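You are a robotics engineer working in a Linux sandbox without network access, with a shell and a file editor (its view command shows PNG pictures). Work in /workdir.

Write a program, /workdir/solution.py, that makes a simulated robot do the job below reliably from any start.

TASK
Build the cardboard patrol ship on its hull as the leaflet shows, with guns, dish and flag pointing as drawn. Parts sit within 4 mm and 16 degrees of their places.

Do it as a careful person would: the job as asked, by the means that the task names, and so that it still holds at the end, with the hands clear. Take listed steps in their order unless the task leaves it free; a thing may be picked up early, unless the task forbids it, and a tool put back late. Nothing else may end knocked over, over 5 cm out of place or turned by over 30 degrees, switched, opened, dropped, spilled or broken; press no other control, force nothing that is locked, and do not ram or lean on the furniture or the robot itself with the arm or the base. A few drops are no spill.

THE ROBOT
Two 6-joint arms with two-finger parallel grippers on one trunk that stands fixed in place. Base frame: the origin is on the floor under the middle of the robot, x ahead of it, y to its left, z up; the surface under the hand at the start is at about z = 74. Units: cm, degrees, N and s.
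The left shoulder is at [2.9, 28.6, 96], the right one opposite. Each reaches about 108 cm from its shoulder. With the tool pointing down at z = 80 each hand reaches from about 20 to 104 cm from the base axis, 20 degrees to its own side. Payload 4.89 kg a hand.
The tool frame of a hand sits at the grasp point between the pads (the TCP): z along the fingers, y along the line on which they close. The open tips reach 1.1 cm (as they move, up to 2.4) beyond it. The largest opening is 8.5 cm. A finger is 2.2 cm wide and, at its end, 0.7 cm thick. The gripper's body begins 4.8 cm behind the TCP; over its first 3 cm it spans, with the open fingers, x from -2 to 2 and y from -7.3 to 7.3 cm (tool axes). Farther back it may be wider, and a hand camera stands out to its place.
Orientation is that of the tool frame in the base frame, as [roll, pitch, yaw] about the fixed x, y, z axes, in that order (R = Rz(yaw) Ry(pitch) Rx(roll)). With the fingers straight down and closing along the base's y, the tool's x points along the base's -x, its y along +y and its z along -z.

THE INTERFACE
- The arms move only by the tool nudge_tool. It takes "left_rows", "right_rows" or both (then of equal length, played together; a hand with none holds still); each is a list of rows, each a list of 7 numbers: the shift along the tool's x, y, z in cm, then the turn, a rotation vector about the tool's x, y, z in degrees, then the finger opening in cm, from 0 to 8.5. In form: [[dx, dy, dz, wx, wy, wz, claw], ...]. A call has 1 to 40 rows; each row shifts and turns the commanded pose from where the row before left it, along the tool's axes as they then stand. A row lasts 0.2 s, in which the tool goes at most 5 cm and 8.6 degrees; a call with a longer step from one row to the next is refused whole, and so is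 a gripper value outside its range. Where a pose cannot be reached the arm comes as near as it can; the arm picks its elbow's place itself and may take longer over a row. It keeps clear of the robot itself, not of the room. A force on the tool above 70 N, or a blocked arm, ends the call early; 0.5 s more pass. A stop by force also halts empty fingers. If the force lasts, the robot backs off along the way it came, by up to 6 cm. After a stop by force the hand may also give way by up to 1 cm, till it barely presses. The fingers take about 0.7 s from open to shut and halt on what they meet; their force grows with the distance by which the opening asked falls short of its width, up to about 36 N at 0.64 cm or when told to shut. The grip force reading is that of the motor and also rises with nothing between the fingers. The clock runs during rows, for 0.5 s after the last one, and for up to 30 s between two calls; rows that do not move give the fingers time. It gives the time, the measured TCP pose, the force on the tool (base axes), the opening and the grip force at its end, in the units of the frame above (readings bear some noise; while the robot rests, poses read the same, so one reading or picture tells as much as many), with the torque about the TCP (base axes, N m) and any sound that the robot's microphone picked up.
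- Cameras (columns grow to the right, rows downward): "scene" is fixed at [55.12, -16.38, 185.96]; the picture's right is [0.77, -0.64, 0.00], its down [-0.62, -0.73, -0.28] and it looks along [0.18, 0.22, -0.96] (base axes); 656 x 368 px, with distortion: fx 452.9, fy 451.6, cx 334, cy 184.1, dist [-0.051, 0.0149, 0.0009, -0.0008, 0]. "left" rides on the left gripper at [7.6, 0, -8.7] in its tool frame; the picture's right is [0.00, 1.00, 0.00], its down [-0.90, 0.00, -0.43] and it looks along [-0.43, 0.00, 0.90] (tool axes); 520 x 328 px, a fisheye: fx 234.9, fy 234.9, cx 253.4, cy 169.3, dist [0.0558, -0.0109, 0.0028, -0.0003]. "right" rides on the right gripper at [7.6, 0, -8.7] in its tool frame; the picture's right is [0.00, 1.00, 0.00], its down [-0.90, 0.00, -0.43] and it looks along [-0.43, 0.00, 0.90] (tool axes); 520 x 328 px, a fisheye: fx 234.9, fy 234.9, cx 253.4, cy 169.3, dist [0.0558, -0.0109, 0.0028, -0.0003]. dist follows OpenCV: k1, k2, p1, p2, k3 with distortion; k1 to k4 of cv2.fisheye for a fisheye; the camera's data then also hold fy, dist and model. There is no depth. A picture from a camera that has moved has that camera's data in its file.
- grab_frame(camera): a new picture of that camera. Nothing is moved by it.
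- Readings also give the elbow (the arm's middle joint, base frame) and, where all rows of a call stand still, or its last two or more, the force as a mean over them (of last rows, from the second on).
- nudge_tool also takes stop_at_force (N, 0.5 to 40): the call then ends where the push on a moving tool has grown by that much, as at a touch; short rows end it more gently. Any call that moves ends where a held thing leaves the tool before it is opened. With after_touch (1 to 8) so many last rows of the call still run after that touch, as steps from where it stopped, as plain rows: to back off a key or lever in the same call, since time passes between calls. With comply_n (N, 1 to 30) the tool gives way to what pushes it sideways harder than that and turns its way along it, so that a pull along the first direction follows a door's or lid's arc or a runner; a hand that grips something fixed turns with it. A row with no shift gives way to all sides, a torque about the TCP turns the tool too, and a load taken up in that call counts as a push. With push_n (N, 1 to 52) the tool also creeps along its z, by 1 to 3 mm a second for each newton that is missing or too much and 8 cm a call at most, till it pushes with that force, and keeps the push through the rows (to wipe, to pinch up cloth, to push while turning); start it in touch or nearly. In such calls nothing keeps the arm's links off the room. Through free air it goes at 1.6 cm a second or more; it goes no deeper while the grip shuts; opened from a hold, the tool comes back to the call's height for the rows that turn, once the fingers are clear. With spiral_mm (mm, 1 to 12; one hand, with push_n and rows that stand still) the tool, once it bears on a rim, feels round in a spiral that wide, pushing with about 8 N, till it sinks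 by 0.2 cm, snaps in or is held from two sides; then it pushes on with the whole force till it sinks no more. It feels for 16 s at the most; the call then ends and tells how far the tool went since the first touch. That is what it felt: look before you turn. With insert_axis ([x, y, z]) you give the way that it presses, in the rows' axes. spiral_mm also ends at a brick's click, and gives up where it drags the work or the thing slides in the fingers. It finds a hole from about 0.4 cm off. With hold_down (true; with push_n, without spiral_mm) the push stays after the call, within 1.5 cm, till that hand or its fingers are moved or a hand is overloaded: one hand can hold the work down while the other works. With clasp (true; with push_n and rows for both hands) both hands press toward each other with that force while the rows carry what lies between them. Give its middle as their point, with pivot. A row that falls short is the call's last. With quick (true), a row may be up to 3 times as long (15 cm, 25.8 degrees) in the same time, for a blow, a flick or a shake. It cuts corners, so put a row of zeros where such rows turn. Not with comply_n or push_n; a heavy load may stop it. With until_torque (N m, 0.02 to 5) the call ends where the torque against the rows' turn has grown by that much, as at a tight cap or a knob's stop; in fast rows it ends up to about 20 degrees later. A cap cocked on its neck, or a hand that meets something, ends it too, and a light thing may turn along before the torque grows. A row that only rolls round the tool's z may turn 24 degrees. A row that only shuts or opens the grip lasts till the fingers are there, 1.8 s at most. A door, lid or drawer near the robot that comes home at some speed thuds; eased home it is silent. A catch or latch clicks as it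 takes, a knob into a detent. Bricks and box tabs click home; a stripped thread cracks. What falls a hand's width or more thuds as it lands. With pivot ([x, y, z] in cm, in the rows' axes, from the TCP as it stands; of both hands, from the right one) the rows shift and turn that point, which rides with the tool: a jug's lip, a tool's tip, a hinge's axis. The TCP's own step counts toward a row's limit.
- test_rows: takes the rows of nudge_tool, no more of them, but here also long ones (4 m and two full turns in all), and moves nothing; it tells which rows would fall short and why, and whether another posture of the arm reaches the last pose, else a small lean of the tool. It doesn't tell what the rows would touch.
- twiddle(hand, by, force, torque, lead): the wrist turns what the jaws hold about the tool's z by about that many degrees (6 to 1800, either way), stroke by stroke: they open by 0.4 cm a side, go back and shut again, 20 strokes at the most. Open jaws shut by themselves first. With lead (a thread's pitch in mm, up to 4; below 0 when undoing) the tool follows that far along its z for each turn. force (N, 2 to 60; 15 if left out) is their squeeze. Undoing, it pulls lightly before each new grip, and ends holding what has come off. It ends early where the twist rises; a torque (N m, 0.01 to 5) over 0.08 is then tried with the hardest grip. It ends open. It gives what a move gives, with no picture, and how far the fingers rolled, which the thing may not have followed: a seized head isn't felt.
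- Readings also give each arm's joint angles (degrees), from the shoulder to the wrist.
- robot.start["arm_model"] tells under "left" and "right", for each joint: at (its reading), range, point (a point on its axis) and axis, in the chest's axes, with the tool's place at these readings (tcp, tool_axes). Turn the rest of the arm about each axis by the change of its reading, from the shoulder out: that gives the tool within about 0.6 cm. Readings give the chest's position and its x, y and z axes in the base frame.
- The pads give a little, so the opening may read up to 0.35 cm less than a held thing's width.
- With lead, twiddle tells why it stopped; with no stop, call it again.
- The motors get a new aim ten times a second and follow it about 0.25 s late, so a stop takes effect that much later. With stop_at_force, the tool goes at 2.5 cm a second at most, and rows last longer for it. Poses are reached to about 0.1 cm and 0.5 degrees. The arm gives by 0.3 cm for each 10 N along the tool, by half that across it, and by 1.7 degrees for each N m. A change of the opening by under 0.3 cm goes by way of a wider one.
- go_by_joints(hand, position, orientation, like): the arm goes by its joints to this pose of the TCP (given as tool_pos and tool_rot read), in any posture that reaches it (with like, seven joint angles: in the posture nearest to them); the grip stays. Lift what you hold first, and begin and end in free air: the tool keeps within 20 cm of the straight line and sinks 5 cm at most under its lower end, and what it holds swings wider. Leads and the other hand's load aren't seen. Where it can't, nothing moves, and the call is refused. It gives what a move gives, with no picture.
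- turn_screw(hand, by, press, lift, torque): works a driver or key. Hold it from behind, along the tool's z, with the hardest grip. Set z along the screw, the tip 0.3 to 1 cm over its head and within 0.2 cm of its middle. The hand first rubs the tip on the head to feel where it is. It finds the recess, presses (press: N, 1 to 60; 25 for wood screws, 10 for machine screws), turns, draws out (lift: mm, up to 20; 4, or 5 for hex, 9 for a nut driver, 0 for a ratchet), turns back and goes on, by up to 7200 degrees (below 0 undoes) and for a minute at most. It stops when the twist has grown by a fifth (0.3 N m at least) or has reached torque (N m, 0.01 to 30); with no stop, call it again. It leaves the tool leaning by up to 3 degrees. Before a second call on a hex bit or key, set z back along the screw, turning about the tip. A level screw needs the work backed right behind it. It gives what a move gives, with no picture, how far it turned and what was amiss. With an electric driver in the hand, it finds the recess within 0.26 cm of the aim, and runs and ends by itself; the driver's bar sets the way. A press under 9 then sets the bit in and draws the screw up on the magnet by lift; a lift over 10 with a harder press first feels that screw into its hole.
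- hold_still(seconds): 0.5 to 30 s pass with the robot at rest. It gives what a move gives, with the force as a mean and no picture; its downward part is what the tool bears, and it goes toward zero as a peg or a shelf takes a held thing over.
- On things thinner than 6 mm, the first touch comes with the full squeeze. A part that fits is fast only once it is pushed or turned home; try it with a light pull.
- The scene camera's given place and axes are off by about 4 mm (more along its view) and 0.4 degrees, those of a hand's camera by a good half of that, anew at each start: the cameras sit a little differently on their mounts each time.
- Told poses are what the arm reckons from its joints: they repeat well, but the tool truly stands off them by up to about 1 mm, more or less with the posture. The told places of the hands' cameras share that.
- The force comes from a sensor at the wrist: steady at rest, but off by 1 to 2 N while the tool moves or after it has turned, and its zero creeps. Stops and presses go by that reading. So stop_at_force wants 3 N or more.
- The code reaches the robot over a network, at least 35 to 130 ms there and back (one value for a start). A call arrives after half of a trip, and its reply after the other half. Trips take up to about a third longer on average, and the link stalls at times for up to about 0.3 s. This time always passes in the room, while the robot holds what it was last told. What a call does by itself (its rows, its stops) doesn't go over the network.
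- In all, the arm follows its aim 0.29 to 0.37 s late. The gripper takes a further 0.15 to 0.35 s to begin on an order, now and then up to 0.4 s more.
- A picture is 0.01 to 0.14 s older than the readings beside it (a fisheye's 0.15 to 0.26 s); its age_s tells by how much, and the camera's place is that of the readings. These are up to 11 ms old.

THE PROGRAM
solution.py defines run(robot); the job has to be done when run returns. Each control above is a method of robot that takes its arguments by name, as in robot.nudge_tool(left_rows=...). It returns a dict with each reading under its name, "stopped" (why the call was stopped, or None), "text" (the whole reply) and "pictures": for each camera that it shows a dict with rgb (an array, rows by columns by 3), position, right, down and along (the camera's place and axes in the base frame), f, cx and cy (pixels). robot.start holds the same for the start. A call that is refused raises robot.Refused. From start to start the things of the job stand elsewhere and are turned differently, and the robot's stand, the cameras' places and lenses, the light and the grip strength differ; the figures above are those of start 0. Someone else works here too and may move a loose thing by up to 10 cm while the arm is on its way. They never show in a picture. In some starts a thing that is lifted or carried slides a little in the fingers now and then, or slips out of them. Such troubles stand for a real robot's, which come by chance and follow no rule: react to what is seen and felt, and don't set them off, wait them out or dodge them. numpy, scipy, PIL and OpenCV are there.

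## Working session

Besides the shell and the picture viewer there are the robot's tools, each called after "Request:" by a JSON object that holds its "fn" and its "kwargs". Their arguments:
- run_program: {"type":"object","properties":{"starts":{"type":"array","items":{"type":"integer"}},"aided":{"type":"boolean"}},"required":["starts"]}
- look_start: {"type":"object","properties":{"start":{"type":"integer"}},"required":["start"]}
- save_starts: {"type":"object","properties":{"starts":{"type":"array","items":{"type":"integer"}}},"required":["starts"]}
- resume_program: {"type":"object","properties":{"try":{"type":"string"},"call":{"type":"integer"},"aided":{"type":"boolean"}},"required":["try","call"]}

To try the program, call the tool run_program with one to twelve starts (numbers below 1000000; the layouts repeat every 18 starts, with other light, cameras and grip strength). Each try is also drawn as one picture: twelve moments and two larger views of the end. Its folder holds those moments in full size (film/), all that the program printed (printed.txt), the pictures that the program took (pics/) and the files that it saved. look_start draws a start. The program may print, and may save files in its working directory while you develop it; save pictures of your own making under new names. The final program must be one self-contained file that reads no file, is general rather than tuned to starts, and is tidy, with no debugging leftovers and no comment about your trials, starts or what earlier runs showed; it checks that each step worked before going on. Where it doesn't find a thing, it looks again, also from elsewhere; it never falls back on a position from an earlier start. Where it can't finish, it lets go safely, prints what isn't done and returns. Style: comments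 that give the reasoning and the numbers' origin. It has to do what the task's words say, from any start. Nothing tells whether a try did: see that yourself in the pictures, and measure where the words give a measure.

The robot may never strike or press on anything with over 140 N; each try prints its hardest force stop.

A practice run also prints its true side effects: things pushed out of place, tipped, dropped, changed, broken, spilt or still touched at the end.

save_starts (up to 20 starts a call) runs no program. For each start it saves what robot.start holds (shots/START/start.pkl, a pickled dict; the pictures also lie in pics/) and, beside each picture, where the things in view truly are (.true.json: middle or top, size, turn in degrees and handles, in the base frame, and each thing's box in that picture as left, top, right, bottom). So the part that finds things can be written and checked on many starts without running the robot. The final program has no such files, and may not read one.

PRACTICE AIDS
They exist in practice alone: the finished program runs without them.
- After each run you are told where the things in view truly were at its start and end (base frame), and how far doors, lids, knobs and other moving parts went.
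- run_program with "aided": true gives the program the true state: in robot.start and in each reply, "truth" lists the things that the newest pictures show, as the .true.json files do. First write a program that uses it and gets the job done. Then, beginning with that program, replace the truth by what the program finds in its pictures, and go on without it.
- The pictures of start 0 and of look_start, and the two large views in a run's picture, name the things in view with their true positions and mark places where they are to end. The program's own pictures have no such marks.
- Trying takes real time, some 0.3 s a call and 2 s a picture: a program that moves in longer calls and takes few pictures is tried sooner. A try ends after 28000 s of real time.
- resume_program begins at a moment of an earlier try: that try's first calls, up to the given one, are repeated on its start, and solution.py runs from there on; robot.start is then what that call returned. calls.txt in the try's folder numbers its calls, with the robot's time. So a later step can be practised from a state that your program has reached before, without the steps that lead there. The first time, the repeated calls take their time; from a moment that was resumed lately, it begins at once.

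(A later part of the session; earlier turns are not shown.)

View /workdir/tmp/m0.png

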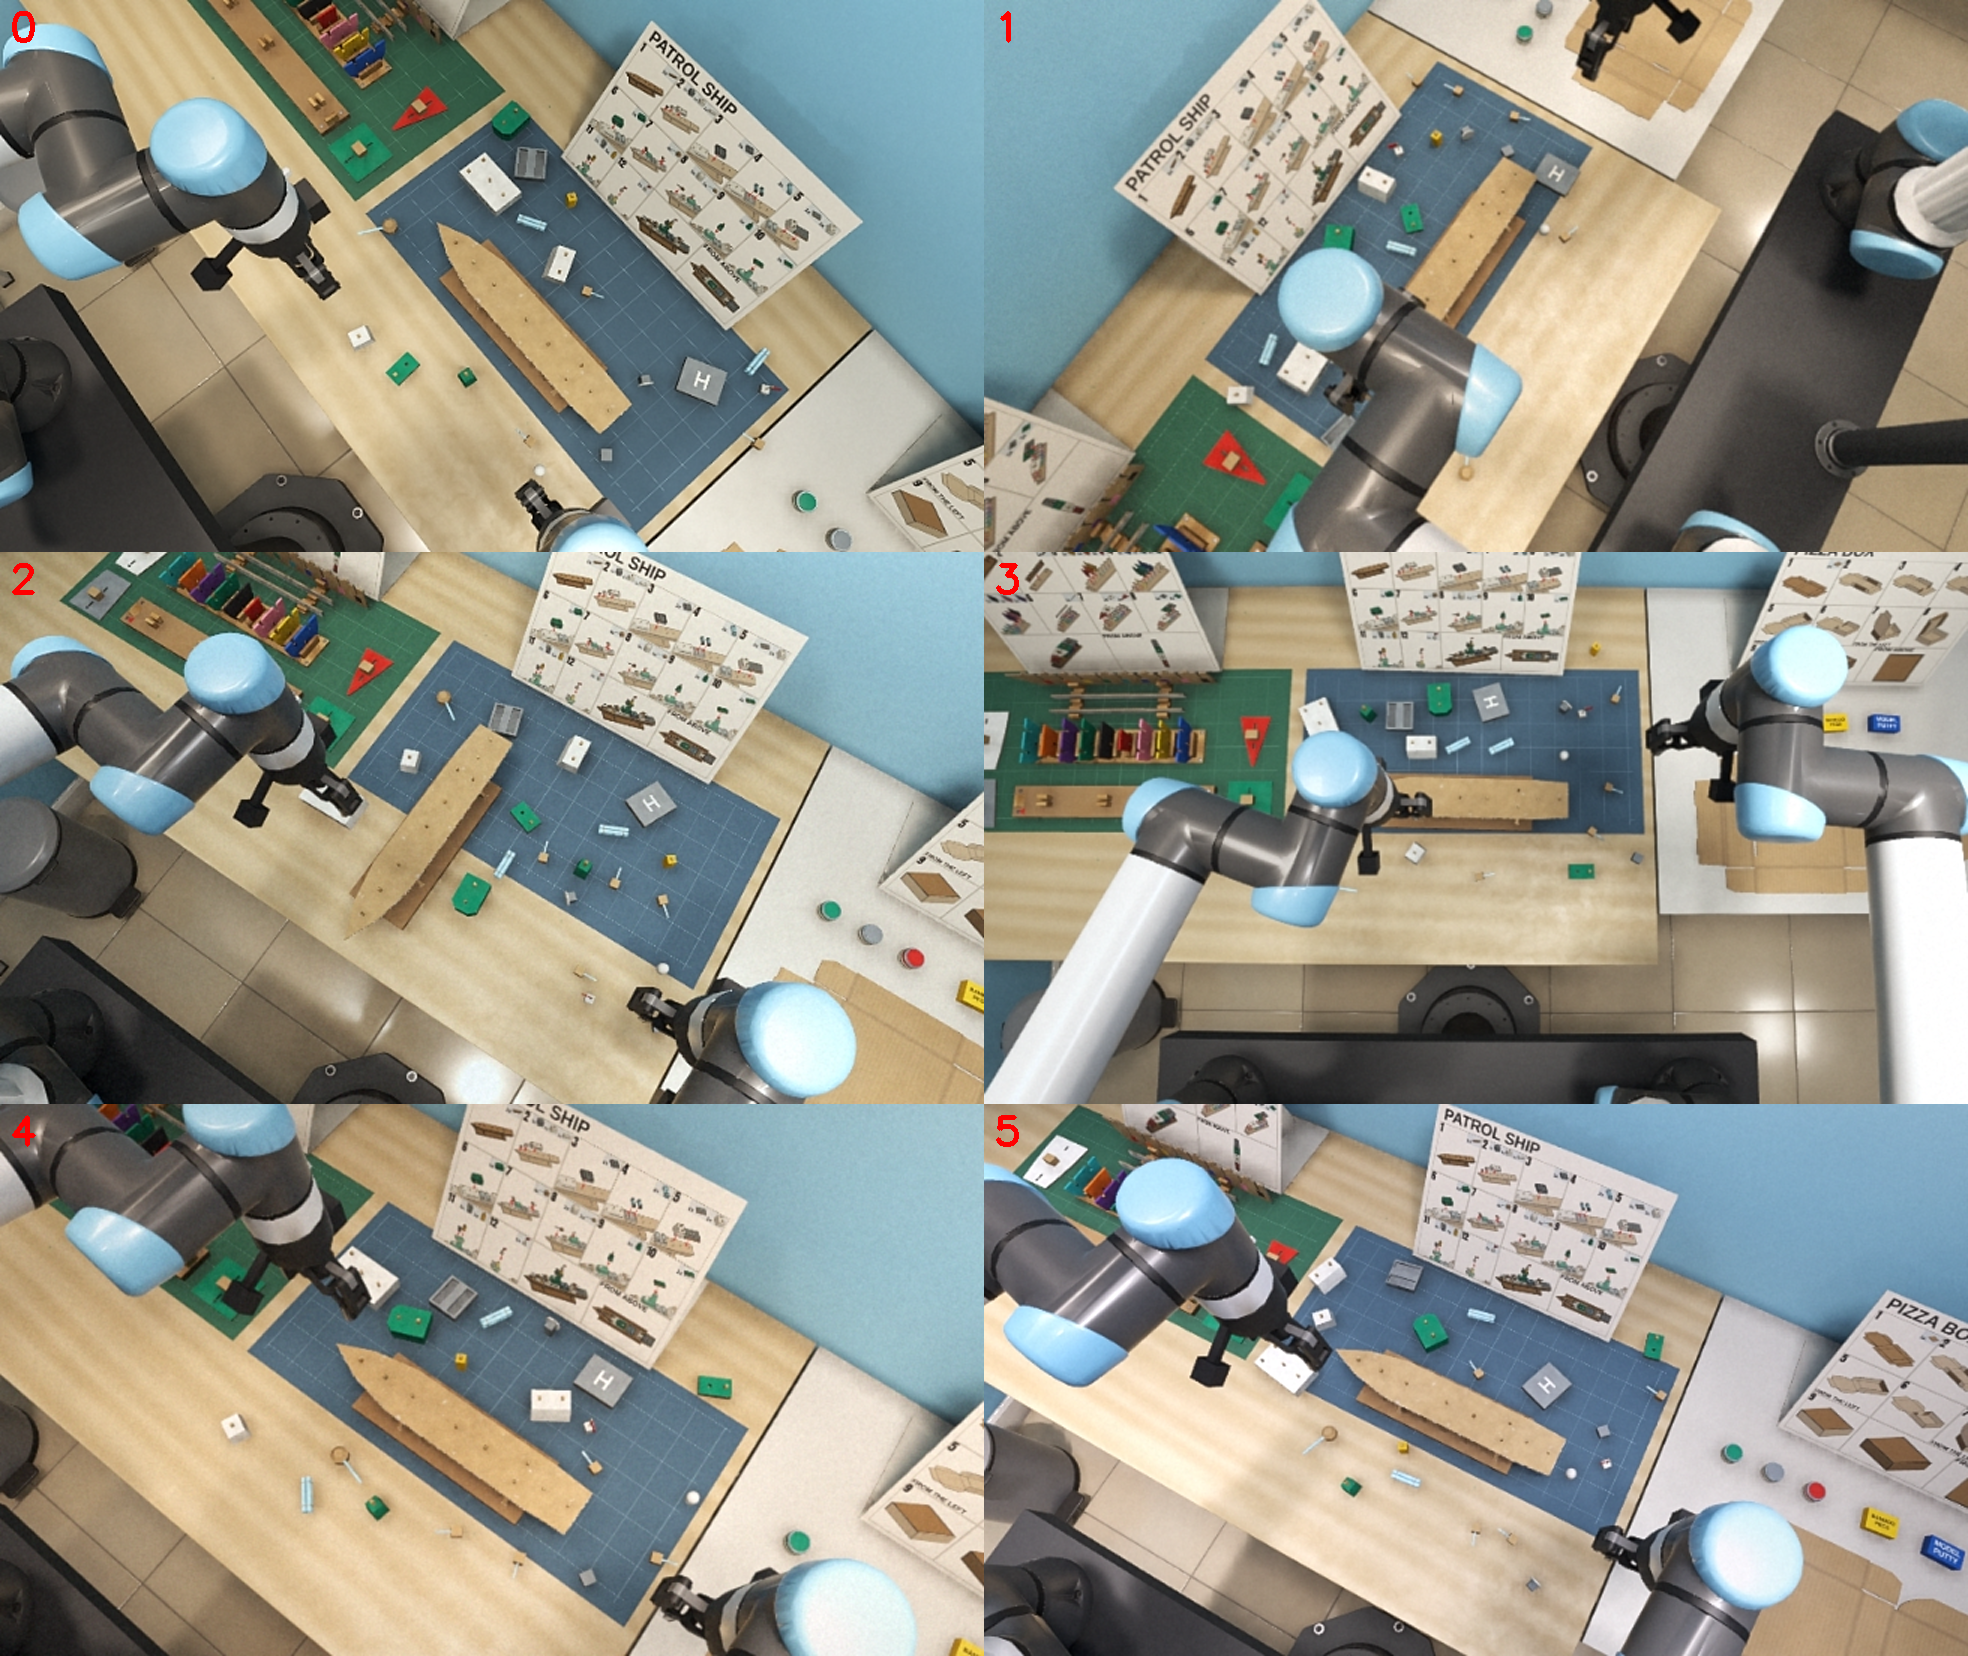

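View /workdir/tmp/m1.png

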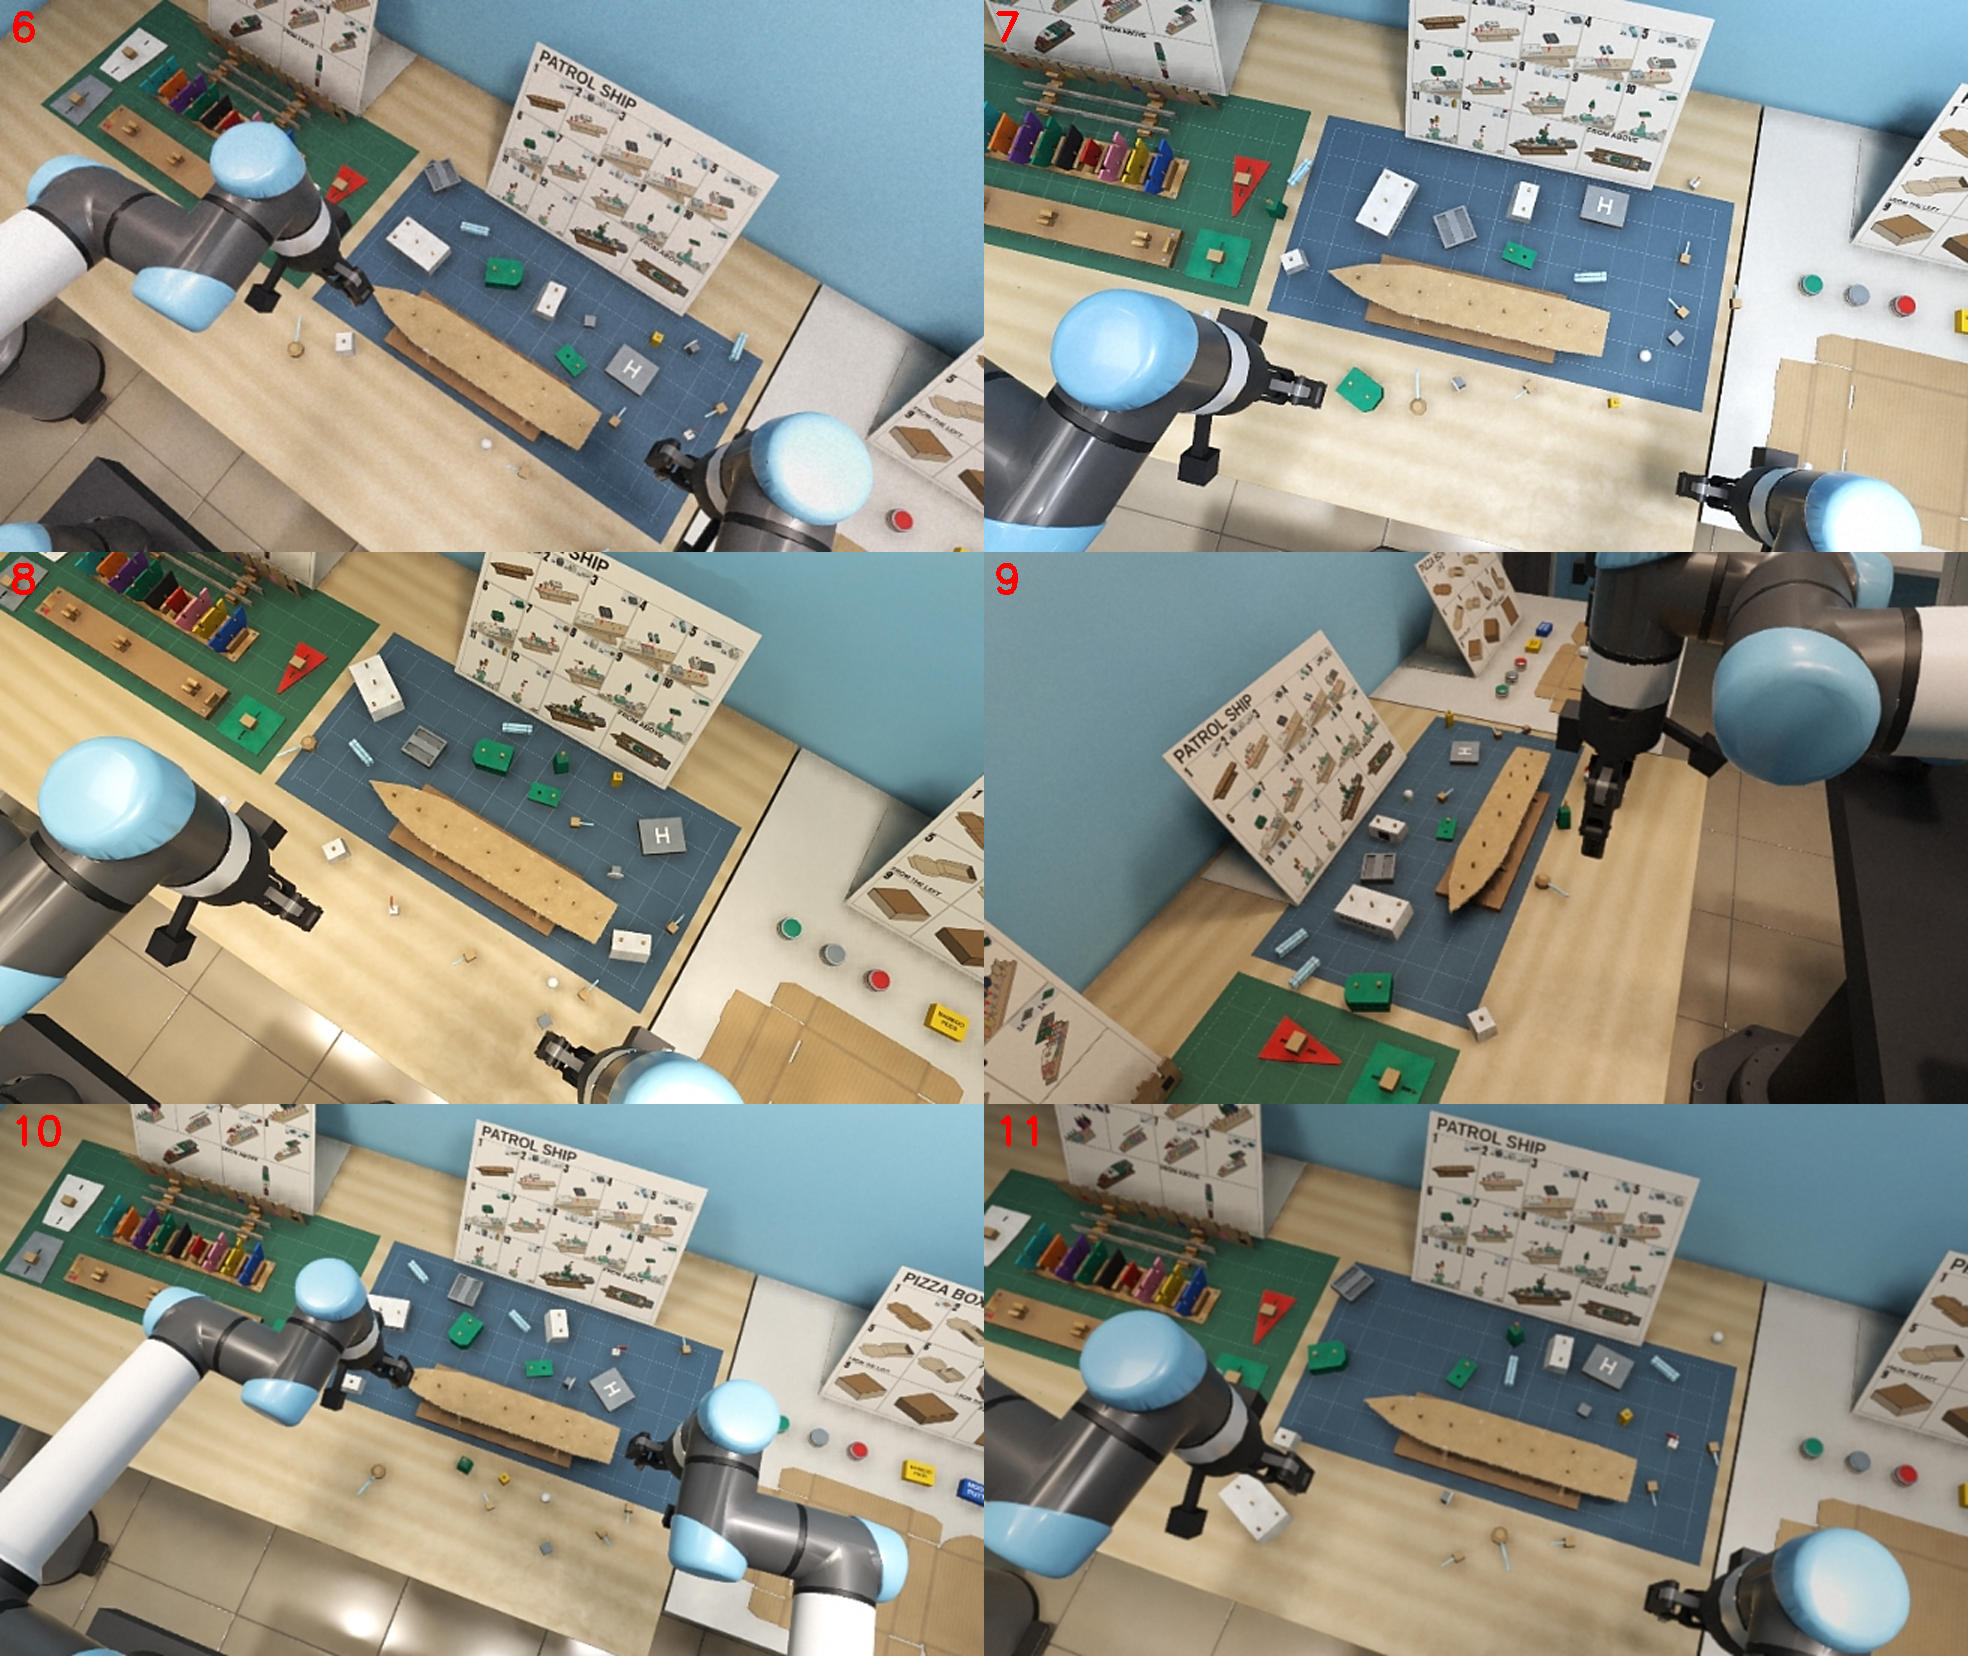

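View /workdir/tmp/m2.png

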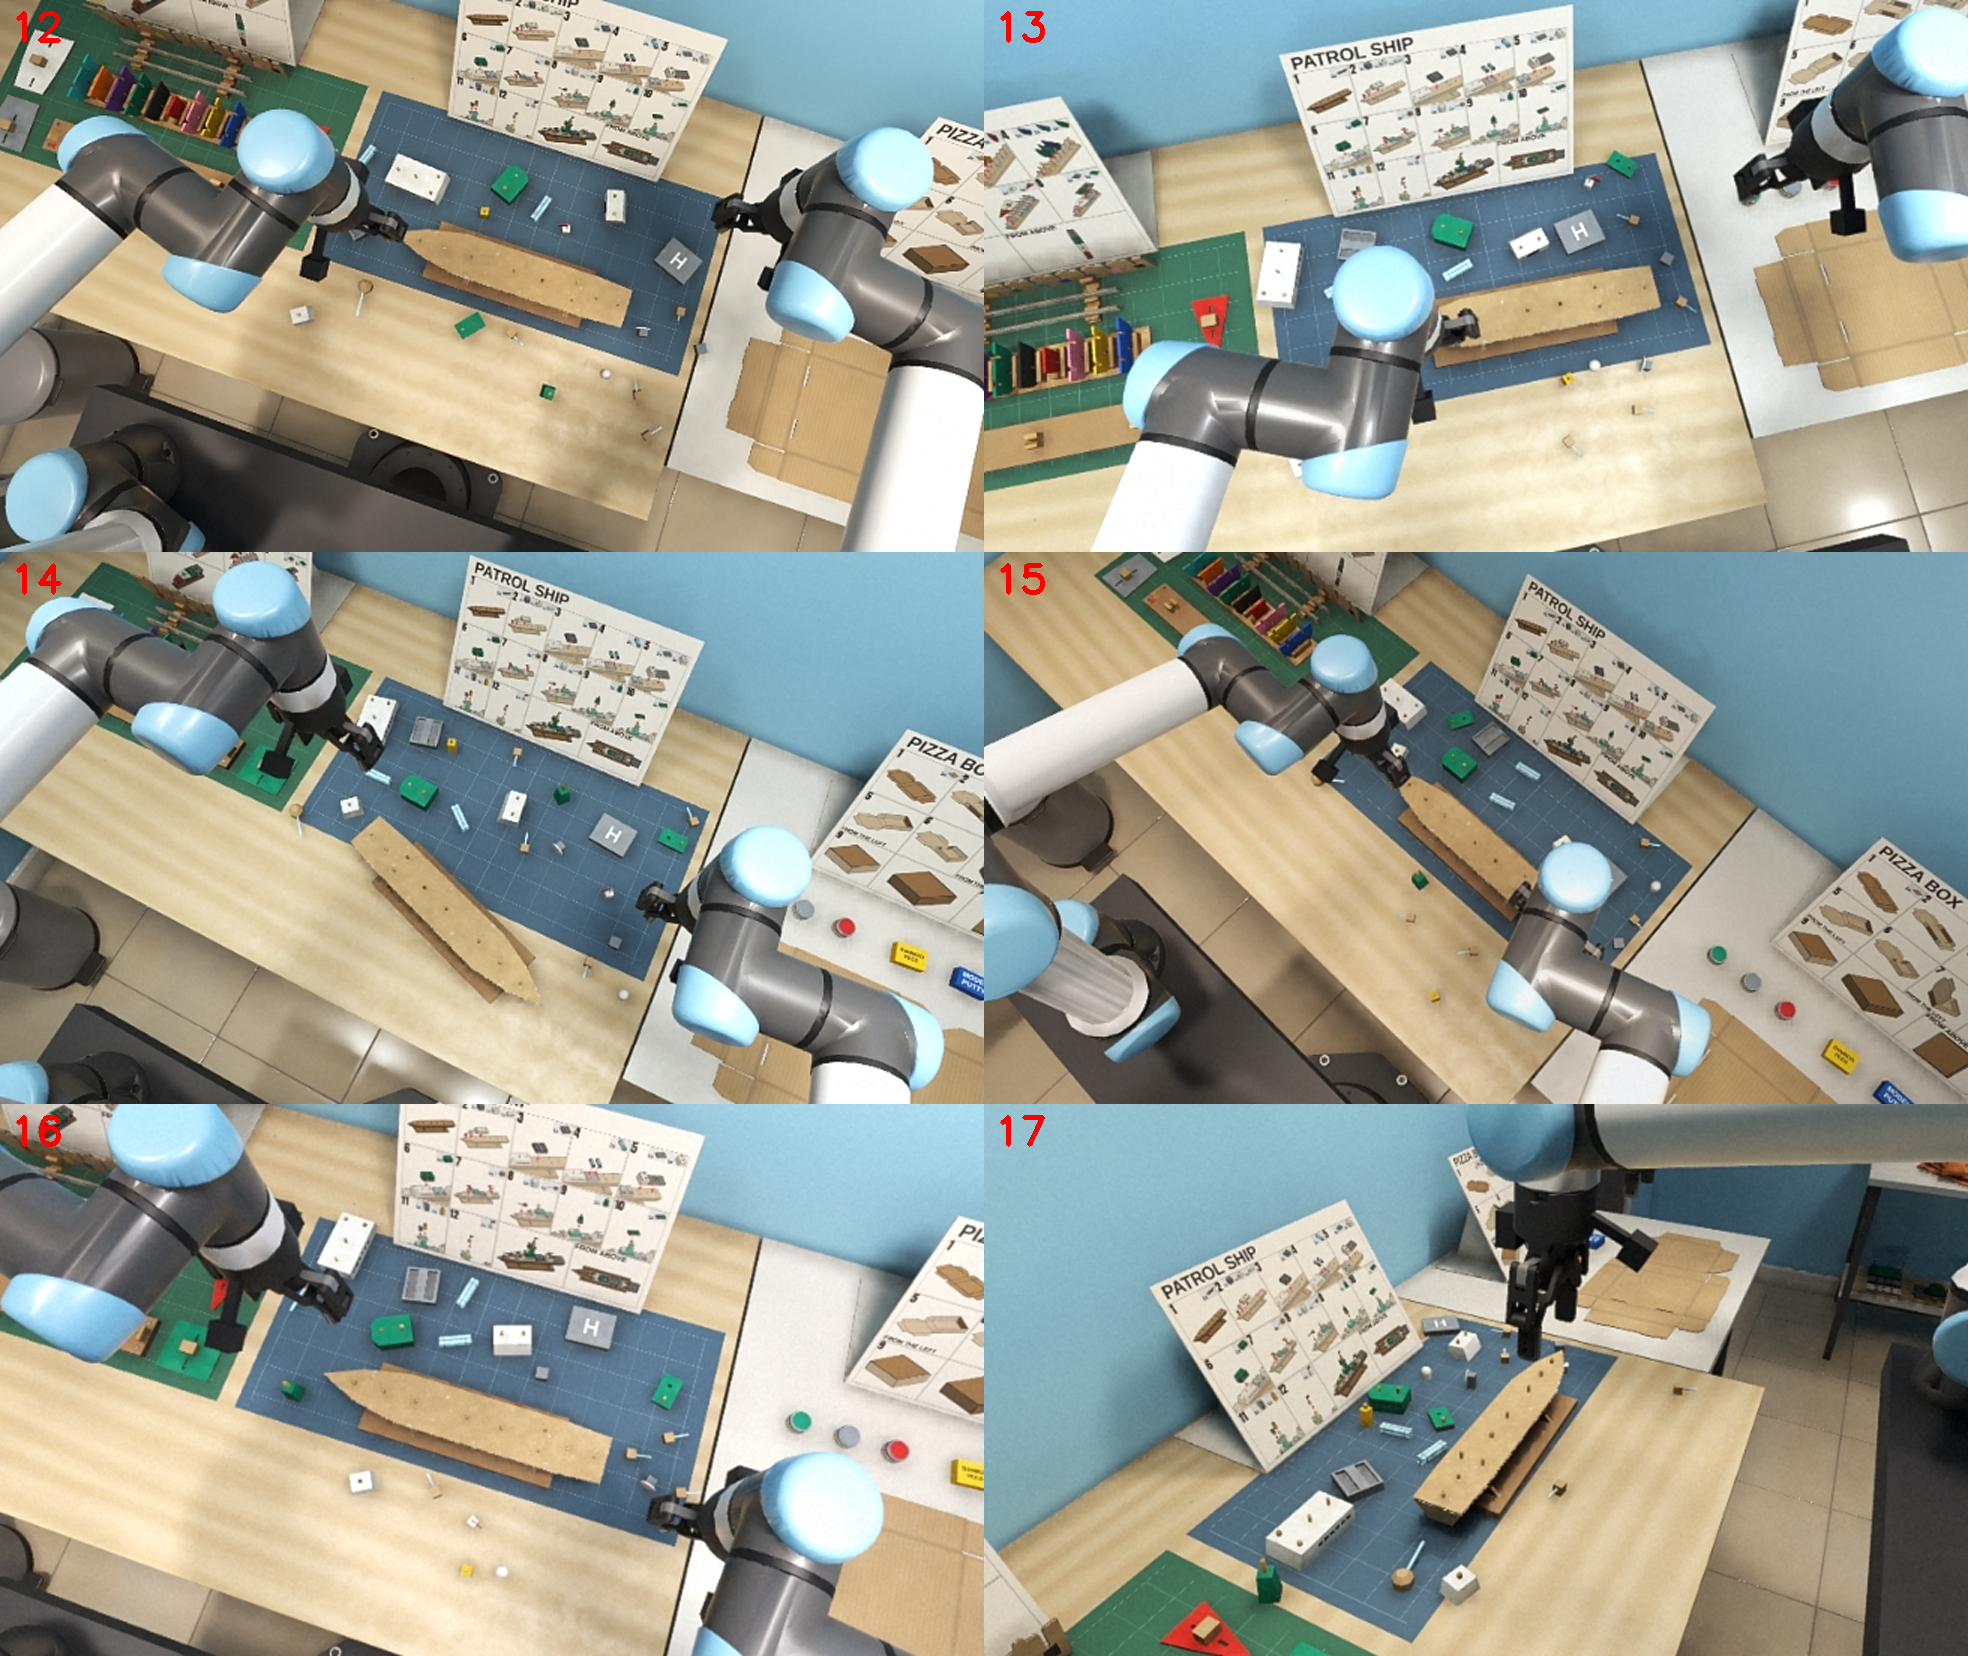

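```bash
cd /workdir; cat > base.py <<'E'
import math
import numpy as np
import cv2
from scipy.spatial.transform import Rotation as Rot


class Cam:
    def __init__(s, p):
        s.pos = np.array(p['position'], float)
        R = np.array([p['right'], p['down'], p['along']], float)
        u, _, v = np.linalg.svd(R)
        s.R = u @ v
        s.f = np.array([p['f'], p.get('fy', p['f'])], float)
        s.c = np.array([p['cx'], p['cy']], float)
        s.k = np.array(p.get('dist', [0] * 5), float)
        s.fish = p.get('model') == 'fisheye'
        s.rgb = p.get('rgb')

    def project(s, P):
        q = (np.asarray(P, float) - s.pos) @ s.R.T
        k = s.k
        if s.fish:
            r = np.hypot(q[..., 0], q[..., 1]) + 1e-12
            t = np.arctan2(r, q[..., 2]); t2 = t * t
            d = t * (1 + t2 * (k[0] + t2 * (k[1] + t2 * (k[2] + t2 * k[3]))))
            return q[..., :2] * (d / r)[..., None] * s.f + s.c
        x = q[..., 0] / q[..., 2]; y = q[..., 1] / q[..., 2]
        r2 = x * x + y * y
        g = 1 + r2 * (k[0] + r2 * (k[1] + r2 * k[4]))
        return np.stack([x * g + 2 * k[2] * x * y + k[3] * (r2 + 2 * x * x), y * g + k[2] * (r2 + 2 * y * y) + 2 * k[3] * x * y], -1) * s.f + s.c

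    def ray(s, uv):
        m = (np.asarray(uv, float) - s.c) / s.f
        k = s.k
        if s.fish:
            d = np.linalg.norm(m, axis=-1) + 1e-12
            t = d.copy()
            for _ in range(12):
                t2 = t * t
                t = d / (1 + t2 * (k[0] + t2 * (k[1] + t2 * (k[2] + t2 * k[3]))))
            q = np.concatenate([m * (np.sin(t) / d)[..., None], np.cos(t)[..., None]], -1)
        else:
            x, y = m[..., 0].copy(), m[..., 1].copy()
            for _ in range(12):
                r2 = x * x + y * y
                g = 1 + r2 * (k[0] + r2 * (k[1] + r2 * k[4]))
                x, y = (m[..., 0] - 2 * k[2] * x * y - k[3] * (r2 + 2 * x * x)) / g, (m[..., 1] - k[2] * (r2 + 2 * y * y) - 2 * k[3] * x * y) / g
            q = np.stack([x, y, np.ones_like(x)], -1)
            q /= np.linalg.norm(q, axis=-1, keepdims=True)
        return q @ s.R

    def hit(s, uv, z):
        d = s.ray(uv)
        return s.pos + d * ((z - s.pos[2]) / d[..., 2])[..., None]


def down(yaw=0.0, pitch=0.0):
    """fingers down; yaw 0: camera on the robot's side. pitch>0 swings the fingers forward"""
    return Rot.from_euler('z', yaw, degrees=True).as_matrix() @ Rot.from_euler('y', -pitch, degrees=True).as_matrix() @ np.diag([-1., 1, -1])


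class Arm:
    def __init__(s, robot, name):
        s.r, s.n = robot, name
        s.read(robot.start)
        s.p, s.R, s.w = s.mp.copy(), s.mR.copy(), min(8.5, s.mw)

    def read(s, rep):
        s.rep = rep
        s.mp = np.array(rep[s.n + '_tool_pos'], float)
        s.mR = Rot.from_euler('xyz', rep[s.n + '_tool_rot'], degrees=True).as_matrix()
        s.mw = rep[s.n + '_gripper_width']
        s.F = np.array(rep[s.n + '_contact_force'], float)

    def rows(s, p=None, R=None, w=None, step=4.0, turn=8.0):
        p = s.p if p is None else np.array(p, float)
        R = s.R if R is None else R
        w = s.w if w is None else w
        rv = Rot.from_matrix(s.R.T @ R).as_rotvec(degrees=True)
        n = max(1, math.ceil(np.linalg.norm(p - s.p) / step), math.ceil(np.linalg.norm(rv) / turn))
        out = []
        Rc = s.R
        dR = Rot.from_rotvec(rv / n, degrees=True).as_matrix()
        for i in range(n):
            out.append([*map(float, Rc.T @ (p - s.p) / n), *map(float, rv / n), float(w)])
            Rc = Rc @ dR
        s.p, s.R, s.w = p.copy(), R.copy(), w
        return out

    def play(s, rows, **kw):
        for i in range(0, len(rows), 40):
            rep = s.r.nudge_tool(**{s.n + '_rows': rows[i:i + 40]}, **kw)
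            s.read(rep)
            if rep['stopped']:
                print('STOP', rep['stopped'])
                s.p, s.R = s.mp.copy(), s.mR.copy()
                break
        return rep

    def go(s, p=None, R=None, w=None, step=4.0, turn=8.0, still=0, **kw):
        rows = s.rows(p, R, w, step, turn)
        return s.play(rows + [[0, 0, 0, 0, 0, 0, s.w]] * still, **kw)

    def cam_to(s, c, R, **kw):
        return s.go(np.array(c) - R @ [7.6, 0, -8.7], R, **kw)
E
cat > util.py <<'E'
import json,pickle,glob,os
from base import *
def load(png):
    p=json.load(open(png[:-4]+'.json')); p['rgb']=cv2.imread(png)[...,::-1].copy(); return Cam(p)
def save(fn,rgb): cv2.imwrite(fn,np.ascontiguousarray(np.clip(rgb,0,255).astype(np.uint8)[...,::-1]))
np.set_printoptions(precision=2,suppress=True,linewidth=160)
E
python3 -c "
from util import *
c=load('shots/0/pics/000_scene.png')
f=lambda p:(np.array(p)+.5)/2.5-.5
b=c.hit(f([(937,260),(1212,548)]),74.2);print(b)
for z in range(90,108,2): print(z,c.hit(f([(1087,35),(1437,370)]),z).ravel())
print('mat',c.hit(f([(612,356),(858,168),(1313,650),(1060,882)]),74))
"

```

```text
[[ 99.44  19.16  74.2 ]
 [ 99.5  -22.81  74.2 ]]
90 [121.47  23.2   90.   121.22 -23.68  90.  ]
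92 [120.09  22.37  92.   119.84 -23.52  92.  ]
94 [118.7   21.55  94.   118.46 -23.37  94.  ]
96 [117.32  20.72  96.   117.09 -23.22  96.  ]
98 [115.94  19.9   98.   115.71 -23.07  98.  ]
100 [114.55  19.07 100.   114.33 -22.92 100.  ]
102 [113.17  18.25 102.   112.95 -22.76 102.  ]
104 [111.79  17.42 104.   111.58 -22.61 104.  ]
106 [110.41  16.6  106.   110.2  -22.46 106.  ]
mat [[ 65.64  33.02  74.  ]
 [100.33  33.46  74.  ]
 [ 99.95 -36.68  74.  ]
 [ 65.87 -36.23  74.  ]]
```

```bash
cd /workdir; cat base.py > solution.py; cat >> solution.py <<'E'

def run(robot):
    import time
    L, Rr = Arm(robot, 'left'), Arm(robot, 'right')
    print(robot.start.get('truth'))
    Rr.go([45, -55, 107])
    up = np.array([0.5, 0, 0.866]); n = np.array([-0.866, 0, 0.5])
    R = down(0, 34.5)
    for j, v in enumerate((22, 13.5, 5)):
        ys = [14.6, 6.4, -1.8, -10, -18.2]
        for y in (ys if j % 2 == 0 else ys[::-1]):
            c = np.array([99.5, y, 74.2]) + up * v + n * 15
            t=time.time()
            rep = L.cam_to(c, R)
            t1=time.time()
            g = robot.grab_frame(camera='left')
            print(L.p, L.mp, list(rep['pictures']), t1-t, time.time()-t1)
    print(rep['text']); print(g['text'])
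    print(g.get('truth'))
E
```

```text
(no output)
```

Request:
{"fn": "run_program", "kwargs": {"starts": [0], "aided": true}}

```text
start 0: the program ran to its end; ended at 27 s after 31 calls; force stops 0; side effects: none; picture: runs/002_start0/film.png
truly, at the start (base frame, cm): model hull middle [73.7, 0.0, 77.6], turned -89.0 degrees; deckhouse middle [85.7, 23.0, 75.8], turned -90.0 degrees; bridge middle [96.3, 30.0, 75.9], turned 7.0 degrees; mast tower middle [61.0, -1.2, 77.1], turned -6.0 degrees; mast platform middle [53.8, 6.8, 75.0], turned 6.0 degrees; mast middle [94.5, 11.1, 76.1], turned -115.0 degrees; radar dish middle [82.7, -20.2, 75.6], turned 60.0 degrees; red flag middle [97.3, -34.5, 76.2], turned -56.0 degrees; radome middle [60.4, -19.9, 75.1], turned -141.0 degrees; gun platform middle [51.5, 15.3, 75.6], turned 167.0 degrees; main gun middle [65.3, 28.8, 74.9], turned -22.0 degrees; anchor locker middle [70.0, -24.9, 74.7], turned 49.0 degrees; tube cradle middle [93.9, 21.2, 74.7], turned 134.0 degrees; tube bundle middle [99.5, -30.1, 74.7], turned 97.0 degrees; tube bundle middle [86.7, 12.6, 74.7], turned 30.0 degrees; hangar middle [85.1, 3.7, 75.8], turned -61.0 degrees
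truly, at the end (base frame, cm): model hull middle [73.7, 0.0, 77.6], turned -89.0 degrees; deckhouse middle [85.7, 23.0, 75.8], turned -90.0 degrees; bridge middle [104.5, 25.3, 75.9], turned 4.0 degrees; mast tower middle [61.0, -1.2, 77.1], turned -6.0 degrees; mast platform middle [53.8, 6.8, 75.0], turned 6.0 degrees; mast middle [94.5, 11.1, 76.1], turned -115.0 degrees; radar dish middle [82.7, -20.2, 75.6], turned 60.0 degrees; red flag middle [97.3, -34.5, 76.2], turned -56.0 degrees; radome middle [60.4, -19.9, 75.1], turned -141.0 degrees; gun platform middle [51.5, 15.3, 75.6], turned 167.0 degrees; main gun middle [65.3, 28.8, 74.9], turned -22.0 degrees; anchor locker middle [70.0, -24.9, 74.7], turned 49.0 degrees; tube cradle middle [93.9, 21.2, 74.7], turned 134.0 degrees; tube bundle middle [99.5, -30.1, 74.7], turned 97.0 degrees; tube bundle middle [86.7, 12.6, 74.7], turned 30.0 degrees; hangar middle [85.1, 3.7, 75.8], turned -61.0 degrees
right_contact_force: [0.2, 0.0, 0.2]
right_moment: [0.01, 0.01, -0.01]
right_gripper_width: 8.52
right_finger_force: 0.0
right_joint angles: [-37.4, -13.3, 0.0, 112.3, 99.0, 90.0, -37.4]
right_elbow: [-1.32, -35.49, 137.42]
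left joints allow a turn about the tool's z of: [180.0, -160.0]
chest position: [-0.0, 0.0, 96.01]
chest axes: [[1.0, -0.0001, 0.0], [0.0001, 1.0, 0.0], [0.0, 0.0, 1.0]]
taken
[{'name': 'model hull', 'centre': [73.7, 0.0, 77.6], 'size': [43.0, 11.0, 7.3], 'yaw': -89.0, 'tilt': 0, 'foot_top_z': [74.0, 81.3]}, {'name': 'deckhouse', 'centre': [85.7, 23.0, 75.8], 'size': [10.6, 5.8, 3.7], 'yaw': -90.0, 'tilt': 0, 'foot_top_z': [74.0, 77.7]}, {'name': 'bridge', 'centre': [104.5, 25.3, 75.9], 'size': [6.2, 4.6, 3.9], 'yaw': 4.0, 'tilt': 0, 'foot_top_z': [74.0, 77.9]}, {'name': 'mast tower', 'centre': [61.0, -1.2, 77.1], 'size': [2.4, 2.4, 6.2], 'yaw': -6.0, 'tilt': 0, 'foot_top_z': [74.0, 80.2]}, {'name': 'mast platform', 'centre': [53.8, 6.8, 75.0], 'size': [5.0, 3.0, 2.0], 'yaw': 6.0, 'tilt': 0, 'foot_top_z': [74.0, 76.0]}, {'name': 'mast', 'centre': [94.5, 11.1, 76.1], 'size': [1.4, 1.4, 4.2], 'yaw': -115.0, 'tilt': 0, 'foot_top_z': [74.0, 78.2]}, {'name': 'radar dish', 'centre': [82.7, -20.2, 75.6], 'size': [1.5, 2.6, 3.2], 'yaw': 60.0, 'tilt': 0, 'foot_top_z': [74.0, 77.2]}, {'name': 'red flag', 'centre': [97.3, -34.5, 76.2], 'size': [2.4, 1.3, 4.4], 'yaw': -56.0, 'tilt': 0, 'foot_top_z': [74.0, 78.4]}, {'name': 'radome', 'centre': [60.4, -19.9, 75.1], 'size': [1.8, 1.8, 2.2], 'yaw': -141.0, 'tilt': 0, 'foot_top_z': [74.0, 76.2]}, {'name': 'gun platform', 'centre': [51.5, 15.3, 75.6], 'size': [3.8, 3.0, 3.2], 'yaw': 167.0, 'tilt': 0, 'foot_top_z': [74.0, 77.2]}, {'name': 'main gun', 'centre': [65.3, 28.8, 74.9], 'size': [6.9, 2.5, 1.9], 'yaw': -22.0, 'tilt': 0, 'foot_top_z': [74.0, 75.9]}, {'name': 'anchor locker', 'centre': [70.0, -24.9, 74.7], 'size': [1.8, 1.8, 1.5], 'yaw': 49.0, 'tilt': 0, 'foot_top_z': [74.0, 75.5]}, {'name': 'tube cradle', 'centre': [93.9, 21.2, 74.7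], 'size': [5.4, 5.8, 1.5], 'yaw': 134.0, 'tilt': 0, 'foot_top_z': [74.0, 75.5]}, {'name': 'tube bundle', 'centre': [99.5, -30.1, 74.7], 'size': [1.4, 5.0, 1.4], 'yaw': 97.0, 'tilt': 0, 'foot_top_z': [74.0, 75.4]}, {'name': 'tube bundle', 'centre': [86.7, 12.6, 74.7], 'size': [1.4, 5.0, 1.4], 'yaw': 30.0, 'tilt': 0, 'foot_top_z': [74.0, 75.4]}, {'name': 'hangar', 'centre': [85.1, 3.7, 75.8], 'size': [4.0, 5.8, 3.6], 'yaw': -61.0, 'tilt': 0, 'foot_top_z': [74.0, 77.6]}]
```

```bash
cd /workdir; ls runs/002_start0 runs/002_start0/pics | head -70; cut -c1-200 runs/002_start0/printed.txt | sed -n 2,32p; head -5 runs/002_start0/calls.txt | cut -c1-300
```

```text
runs/002_start0:
calls.txt
film
film.png
pics
printed.txt
solution.py

runs/002_start0/pics:
000_left.json
000_left.png
000_right.json
000_right.png
000_scene.json
000_scene.png
004_left.json
004_left.png
006_left.json
006_left.png
008_left.json
008_left.png
010_left.json
010_left.png
012_left.json
012_left.png
015_left.json
015_left.png
017_left.json
017_left.png
019_left.json
019_left.png
022_left.json
022_left.png
024_left.json
024_left.png
026_left.json
026_left.png
029_left.json
029_left.png
031_left.json
031_left.png
033_left.json
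033_left.png
035_left.json
035_left.png
[108.70109329  14.6         97.88678956] [103.55  14.87  98.9 ] [] 2.5410892963409424 1.328232765197754
[108.70109329   6.4         97.88678956] [103.4   13.98  98.94] [] 0.8111577033996582 1.0032517910003662
[108.70109329  -1.8         97.88678956] [103.21  13.13  98.9 ] [] 0.6830189228057861 1.0052180290222168
[108.70109329 -10.          97.88678956] [103.06  12.34  98.84] [] 0.9234824180603027 0.963468074798584
[108.70109329 -18.2         97.88678956] [102.83  11.44  98.84] [] 0.9808502197265625 0.9574918746948242
[104.45109329 -18.2         90.52578956] [98.29 11.45 91.53] [] 1.1607413291931152 1.2258872985839844
[104.45109329 -10.          90.52578956] [98.38 19.53 91.57] [] 1.5681078433990479 0.9913690090179443
[104.45109329  -1.8         90.52578956] [98.39 27.67 91.43] [] 1.1973776817321777 0.9119422435760498
[104.45109329   6.4         90.52578956] [98.48 35.87 91.43] [] 1.0709457397460938 1.5614326000213623
[104.45109329  14.6         90.52578956] [98.5  44.1  91.36] [] 1.0098226070404053 0.8760521411895752
[100.20109329  14.6         83.16478956] [94.02 44.09 84.14] [] 0.9662373065948486 0.9305598735809326
[100.20109329   6.4         83.16478956] [93.9  35.99 84.24] [] 1.6749093532562256 1.3453197479248047
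[100.20109329  -1.8         83.16478956] [93.86 27.75 84.25] [] 0.925485372543335 0.8730199337005615
[100.20109329 -10.          83.16478956] [93.82 19.64 84.28] [] 1.1188280582427979 0.8754184246063232
[100.20109329 -18.2         83.16478956] [93.82 11.39 84.4 ] [] 0.8548660278320312 0.8304269313812256
clock: 26.8
left_tool_pos: [93.82, 11.39, 84.4]
left_tool_rot: [-179.8, 32.5, 180.0]
left_contact_force: [-1.0, 0.4, 0.8]
left_moment: [-0.06, -0.08, -0.01]
left_gripper_width: 8.52
left_finger_force: 0.1
left_joint angles: [12.6, 59.2, 0.0, 58.6, 149.6, 96.5, 10.7]
left_elbow: [41.48, 33.3, 117.81]
right_tool_pos: [45.06, -54.98, 106.98]
right_tool_rot: [180.0, 0.0, -180.0]
right_contact_force: [0.2, 0.0, 0.2]
right_moment: [0.01, 0.01, -0.01]
right_gripper_width: 8.52
right_finger_force: 0.0
right_joint angles: [-37.4, -13.3, 0.0, 112.3, 99.0, 90.0, -37.4]
1 2.3 s nudge_tool
2 5.9 s nudge_tool
3 6.0 s grab_frame
4 6.9 s nudge_tool
5 7.1 s grab_frame
```

```bash
cd /workdir; python3 -c "
from util import *
c=load('shots/16/pics/000_scene.png')
f=lambda p:(np.array(p)-[0,1104]+.5)/1.5-.5
print(c.hit(f([(393,1246),(640,1312)]),74.2))
"; cat base.py > solution.py; cat >> solution.py <<'E'

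def run(robot):
    import time
    L, Rr = Arm(robot, 'left'), Arm(robot, 'right')
    Rr.go([45, -55, 107])
    up = np.array([0.5, 0, 0.866]); n = np.array([-0.866, 0, 0.5])
    R = down(0, 34.5)
    L.go([60,15,105],R)
    for j, v in enumerate((23, 14.5, 6)):
        ys = [14.6, 6.4, -1.8, -10, -18.2]
        for y in (ys if j % 2 == 0 else ys[::-1]):
            c = np.array([84.5, y, 74.2]) + up * v + n * 14
            rep = L.cam_to(c, R, still=2)
            g = robot.grab_frame(camera='left')
            print(L.p.round(2), L.mp, rep['left_tool_rot'])
    print(rep['text'])
E
```

```text
[[ 83.41  18.56  74.2 ]
 [ 84.32 -23.33  74.2 ]]
```

Request:
{"fn": "run_program", "kwargs": {"starts": [16]}}

```text
start 16: the program ran to its end; ended at 30 s after 32 calls; force stops 0; side effects: none; picture: runs/003_start16/film.png
truly, at the start (base frame, cm): model hull middle [58.5, -2.0, 77.6], turned -90.0 degrees; deckhouse middle [81.5, 25.8, 75.8], turned 177.0 degrees; bridge middle [69.0, 13.3, 75.9], turned -64.0 degrees; mast tower middle [55.4, 24.6, 77.1], turned 90.0 degrees; mast platform middle [72.9, -30.1, 75.0], turned -12.0 degrees; mast middle [38.3, -9.3, 76.1], turned 94.0 degrees; radar dish middle [58.2, -30.9, 75.6], turned -16.0 degrees; red flag middle [44.8, -8.4, 76.2], turned -112.0 degrees; radome middle [39.7, -14.0, 75.1], turned -76.0 degrees; gun platform middle [45.5, 9.5, 75.6], turned 119.0 degrees; main gun middle [71.0, 29.9, 74.9], turned -4.0 degrees; anchor locker middle [69.8, -10.9, 74.7], turned 96.0 degrees; tube cradle middle [78.2, 11.8, 74.7], turned -79.0 degrees; tube bundle middle [71.0, 3.7, 74.7], turned -157.0 degrees; tube bundle middle [79.3, 4.4, 74.7], turned 79.0 degrees; hangar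 middle [73.5, -5.0, 75.8], turned 18.0 degrees
truly, at the end (base frame, cm): model hull middle [58.5, -2.0, 77.6], turned -90.0 degrees; deckhouse middle [81.5, 25.8, 75.8], turned 177.0 degrees; bridge middle [69.0, 13.3, 75.9], turned -64.0 degrees; mast tower middle [55.4, 24.6, 77.1], turned 90.0 degrees; mast platform middle [72.9, -30.1, 75.0], turned -12.0 degrees; mast middle [38.3, -9.3, 76.1], turned 94.0 degrees; radar dish middle [58.2, -30.9, 75.6], turned -16.0 degrees; red flag middle [44.8, -8.4, 76.2], turned -112.0 degrees; radome middle [39.7, -14.0, 75.1], turned -76.0 degrees; gun platform middle [45.5, 9.5, 75.6], turned 119.0 degrees; main gun middle [71.0, 29.9, 74.9], turned -4.0 degrees; anchor locker middle [69.8, -10.9, 74.7], turned 96.0 degrees; tube cradle middle [78.2, 11.8, 74.7], turned -79.0 degrees; tube bundle middle [71.0, 3.7, 74.7], turned -157.0 degrees; tube bundle middle [79.3, 4.4, 74.7], turned 79.0 degrees; hangar middle [73.5, -5.0, 75.8], turned 18.0 degrees
[95.07 14.6  98.25] [95.06 14.66 98.29] [179.8, 34.2, 179.9]
[95.07  6.4  98.25] [95.09  6.44 98.27] [179.8, 34.2, 179.9]
[95.07 -1.8  98.25] [95.04 -1.74 98.27] [179.8, 34.2, 179.9]
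[ 95.07 -10.    98.25] [94.99 -6.32 98.25] [179.7, 34.7, 179.8]
[ 95.07 -18.2   98.25] [94.82 -6.58 98.25] [-179.8, 34.7, -179.9]
[ 90.82 -18.2   90.89] [90.65 -6.59 90.87] [-179.7, 34.8, -179.9]
[ 90.82 -10.    90.89] [90.65  1.59 90.88] [-179.7, 34.8, -179.9]
[90.82 -1.8  90.89] [90.65  9.76 90.82] [-179.7, 34.8, -179.9]
[90.82  6.4  90.89] [90.69 18.   90.83] [-179.7, 34.8, -179.9]
[90.82 14.6  90.89] [90.7  26.15 90.74] [-179.7, 34.8, -179.9]
[86.57 14.6  83.53] [86.45 26.13 83.37] [-179.8, 34.8, -179.9]
[86.57  6.4  83.53] [86.43 17.91 83.41] [-179.8, 34.8, -179.9]
[86.57 -1.8  83.53] [86.43  9.73 83.43] [-179.7, 34.8, -179.9]
[ 86.57 -10.    83.53] [86.4   1.53 83.47] [-179.7, 34.8, -179.9]
[ 86.57 -18.2   83.53] [86.42 -6.62 83.47] [-179.7, 34.8, -179.9]
clock: 29.5
left_tool_pos: [86.42, -6.62, 83.47]
left_tool_rot: [-179.7, 34.8, -179.9]
left_contact_force: [1.4, -0.3, -1.8]
left_mean force: [1.73, -0.53, -1.37]
left_moment: [0.05, 0.01, 0.0]
left_gripper_width: 8.52
left_finger_force: 0.1
left_joint angles: [26.7, 62.6, 0.0, 53.9, 148.4, 104.7, 22.5]
left_elbow: [39.39, 24.38, 115.59]
right_tool_pos: [44.95, -55.03, 107.02]
right_tool_rot: [-180.0, -0.1, 180.0]
right_contact_force: [-0.8, 0.4, 0.5]
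right_mean force: [-0.57, 0.33, 0.32]
right_moment: [-0.06, -0.11, 0.0]
right_gripper_width: 8.52
right_finger_force: 0.0
right_joint angles: [-37.5, -13.5, 0.0, 112.4, 98.9, 90.0, -37.5]
right_elbow: [-1.4, -35.4, 137.3]
left joints allow a turn about the tool's z of: [190.0, -150.0]
chest position: [-0.01, -0.0, 96.01]
chest axes: [[1.0, -0.0001, 0.0], [0.0001, 1.0, 0.0], [0.0, 0.0, 1.0]]
```

```bash
cd /workdir; cat > leaf.py <<'E'
from util import *
import sys
fs=sorted(glob.glob(sys.argv[1]+'/pics/*t.png')); fs=[f for f in fs if '/000_' not in f]
S=46
a,b=np.meshgrid(np.arange(42*S)/S,np.arange(28*S)/S)
P=np.array([84.5,19.2,74.2])+a[...,None]*[0,-1,0]+(28-b)[...,None]*np.array([.5,0,.866])
best=np.full(a.shape,1e9);out=np.zeros(a.shape+(3,),np.uint8)
for f in fs:
    c=load(f);uv=c.project(P).astype(np.float32)
    im=cv2.remap(c.rgb,uv[...,0],uv[...,1],cv2.INTER_LANCZOS4)
    d=np.hypot(uv[...,0]-253,uv[...,1]-160)
    m=d<best;best[m]=d[m];out[m]=im[m]
o=out.astype(np.float32);o=o+1.0*(o-cv2.GaussianBlur(o,(0,0),3))
save('tmp/leaf.png',o)
E
python3 leaf.py runs/003_start16
```

```text
(no output)
```

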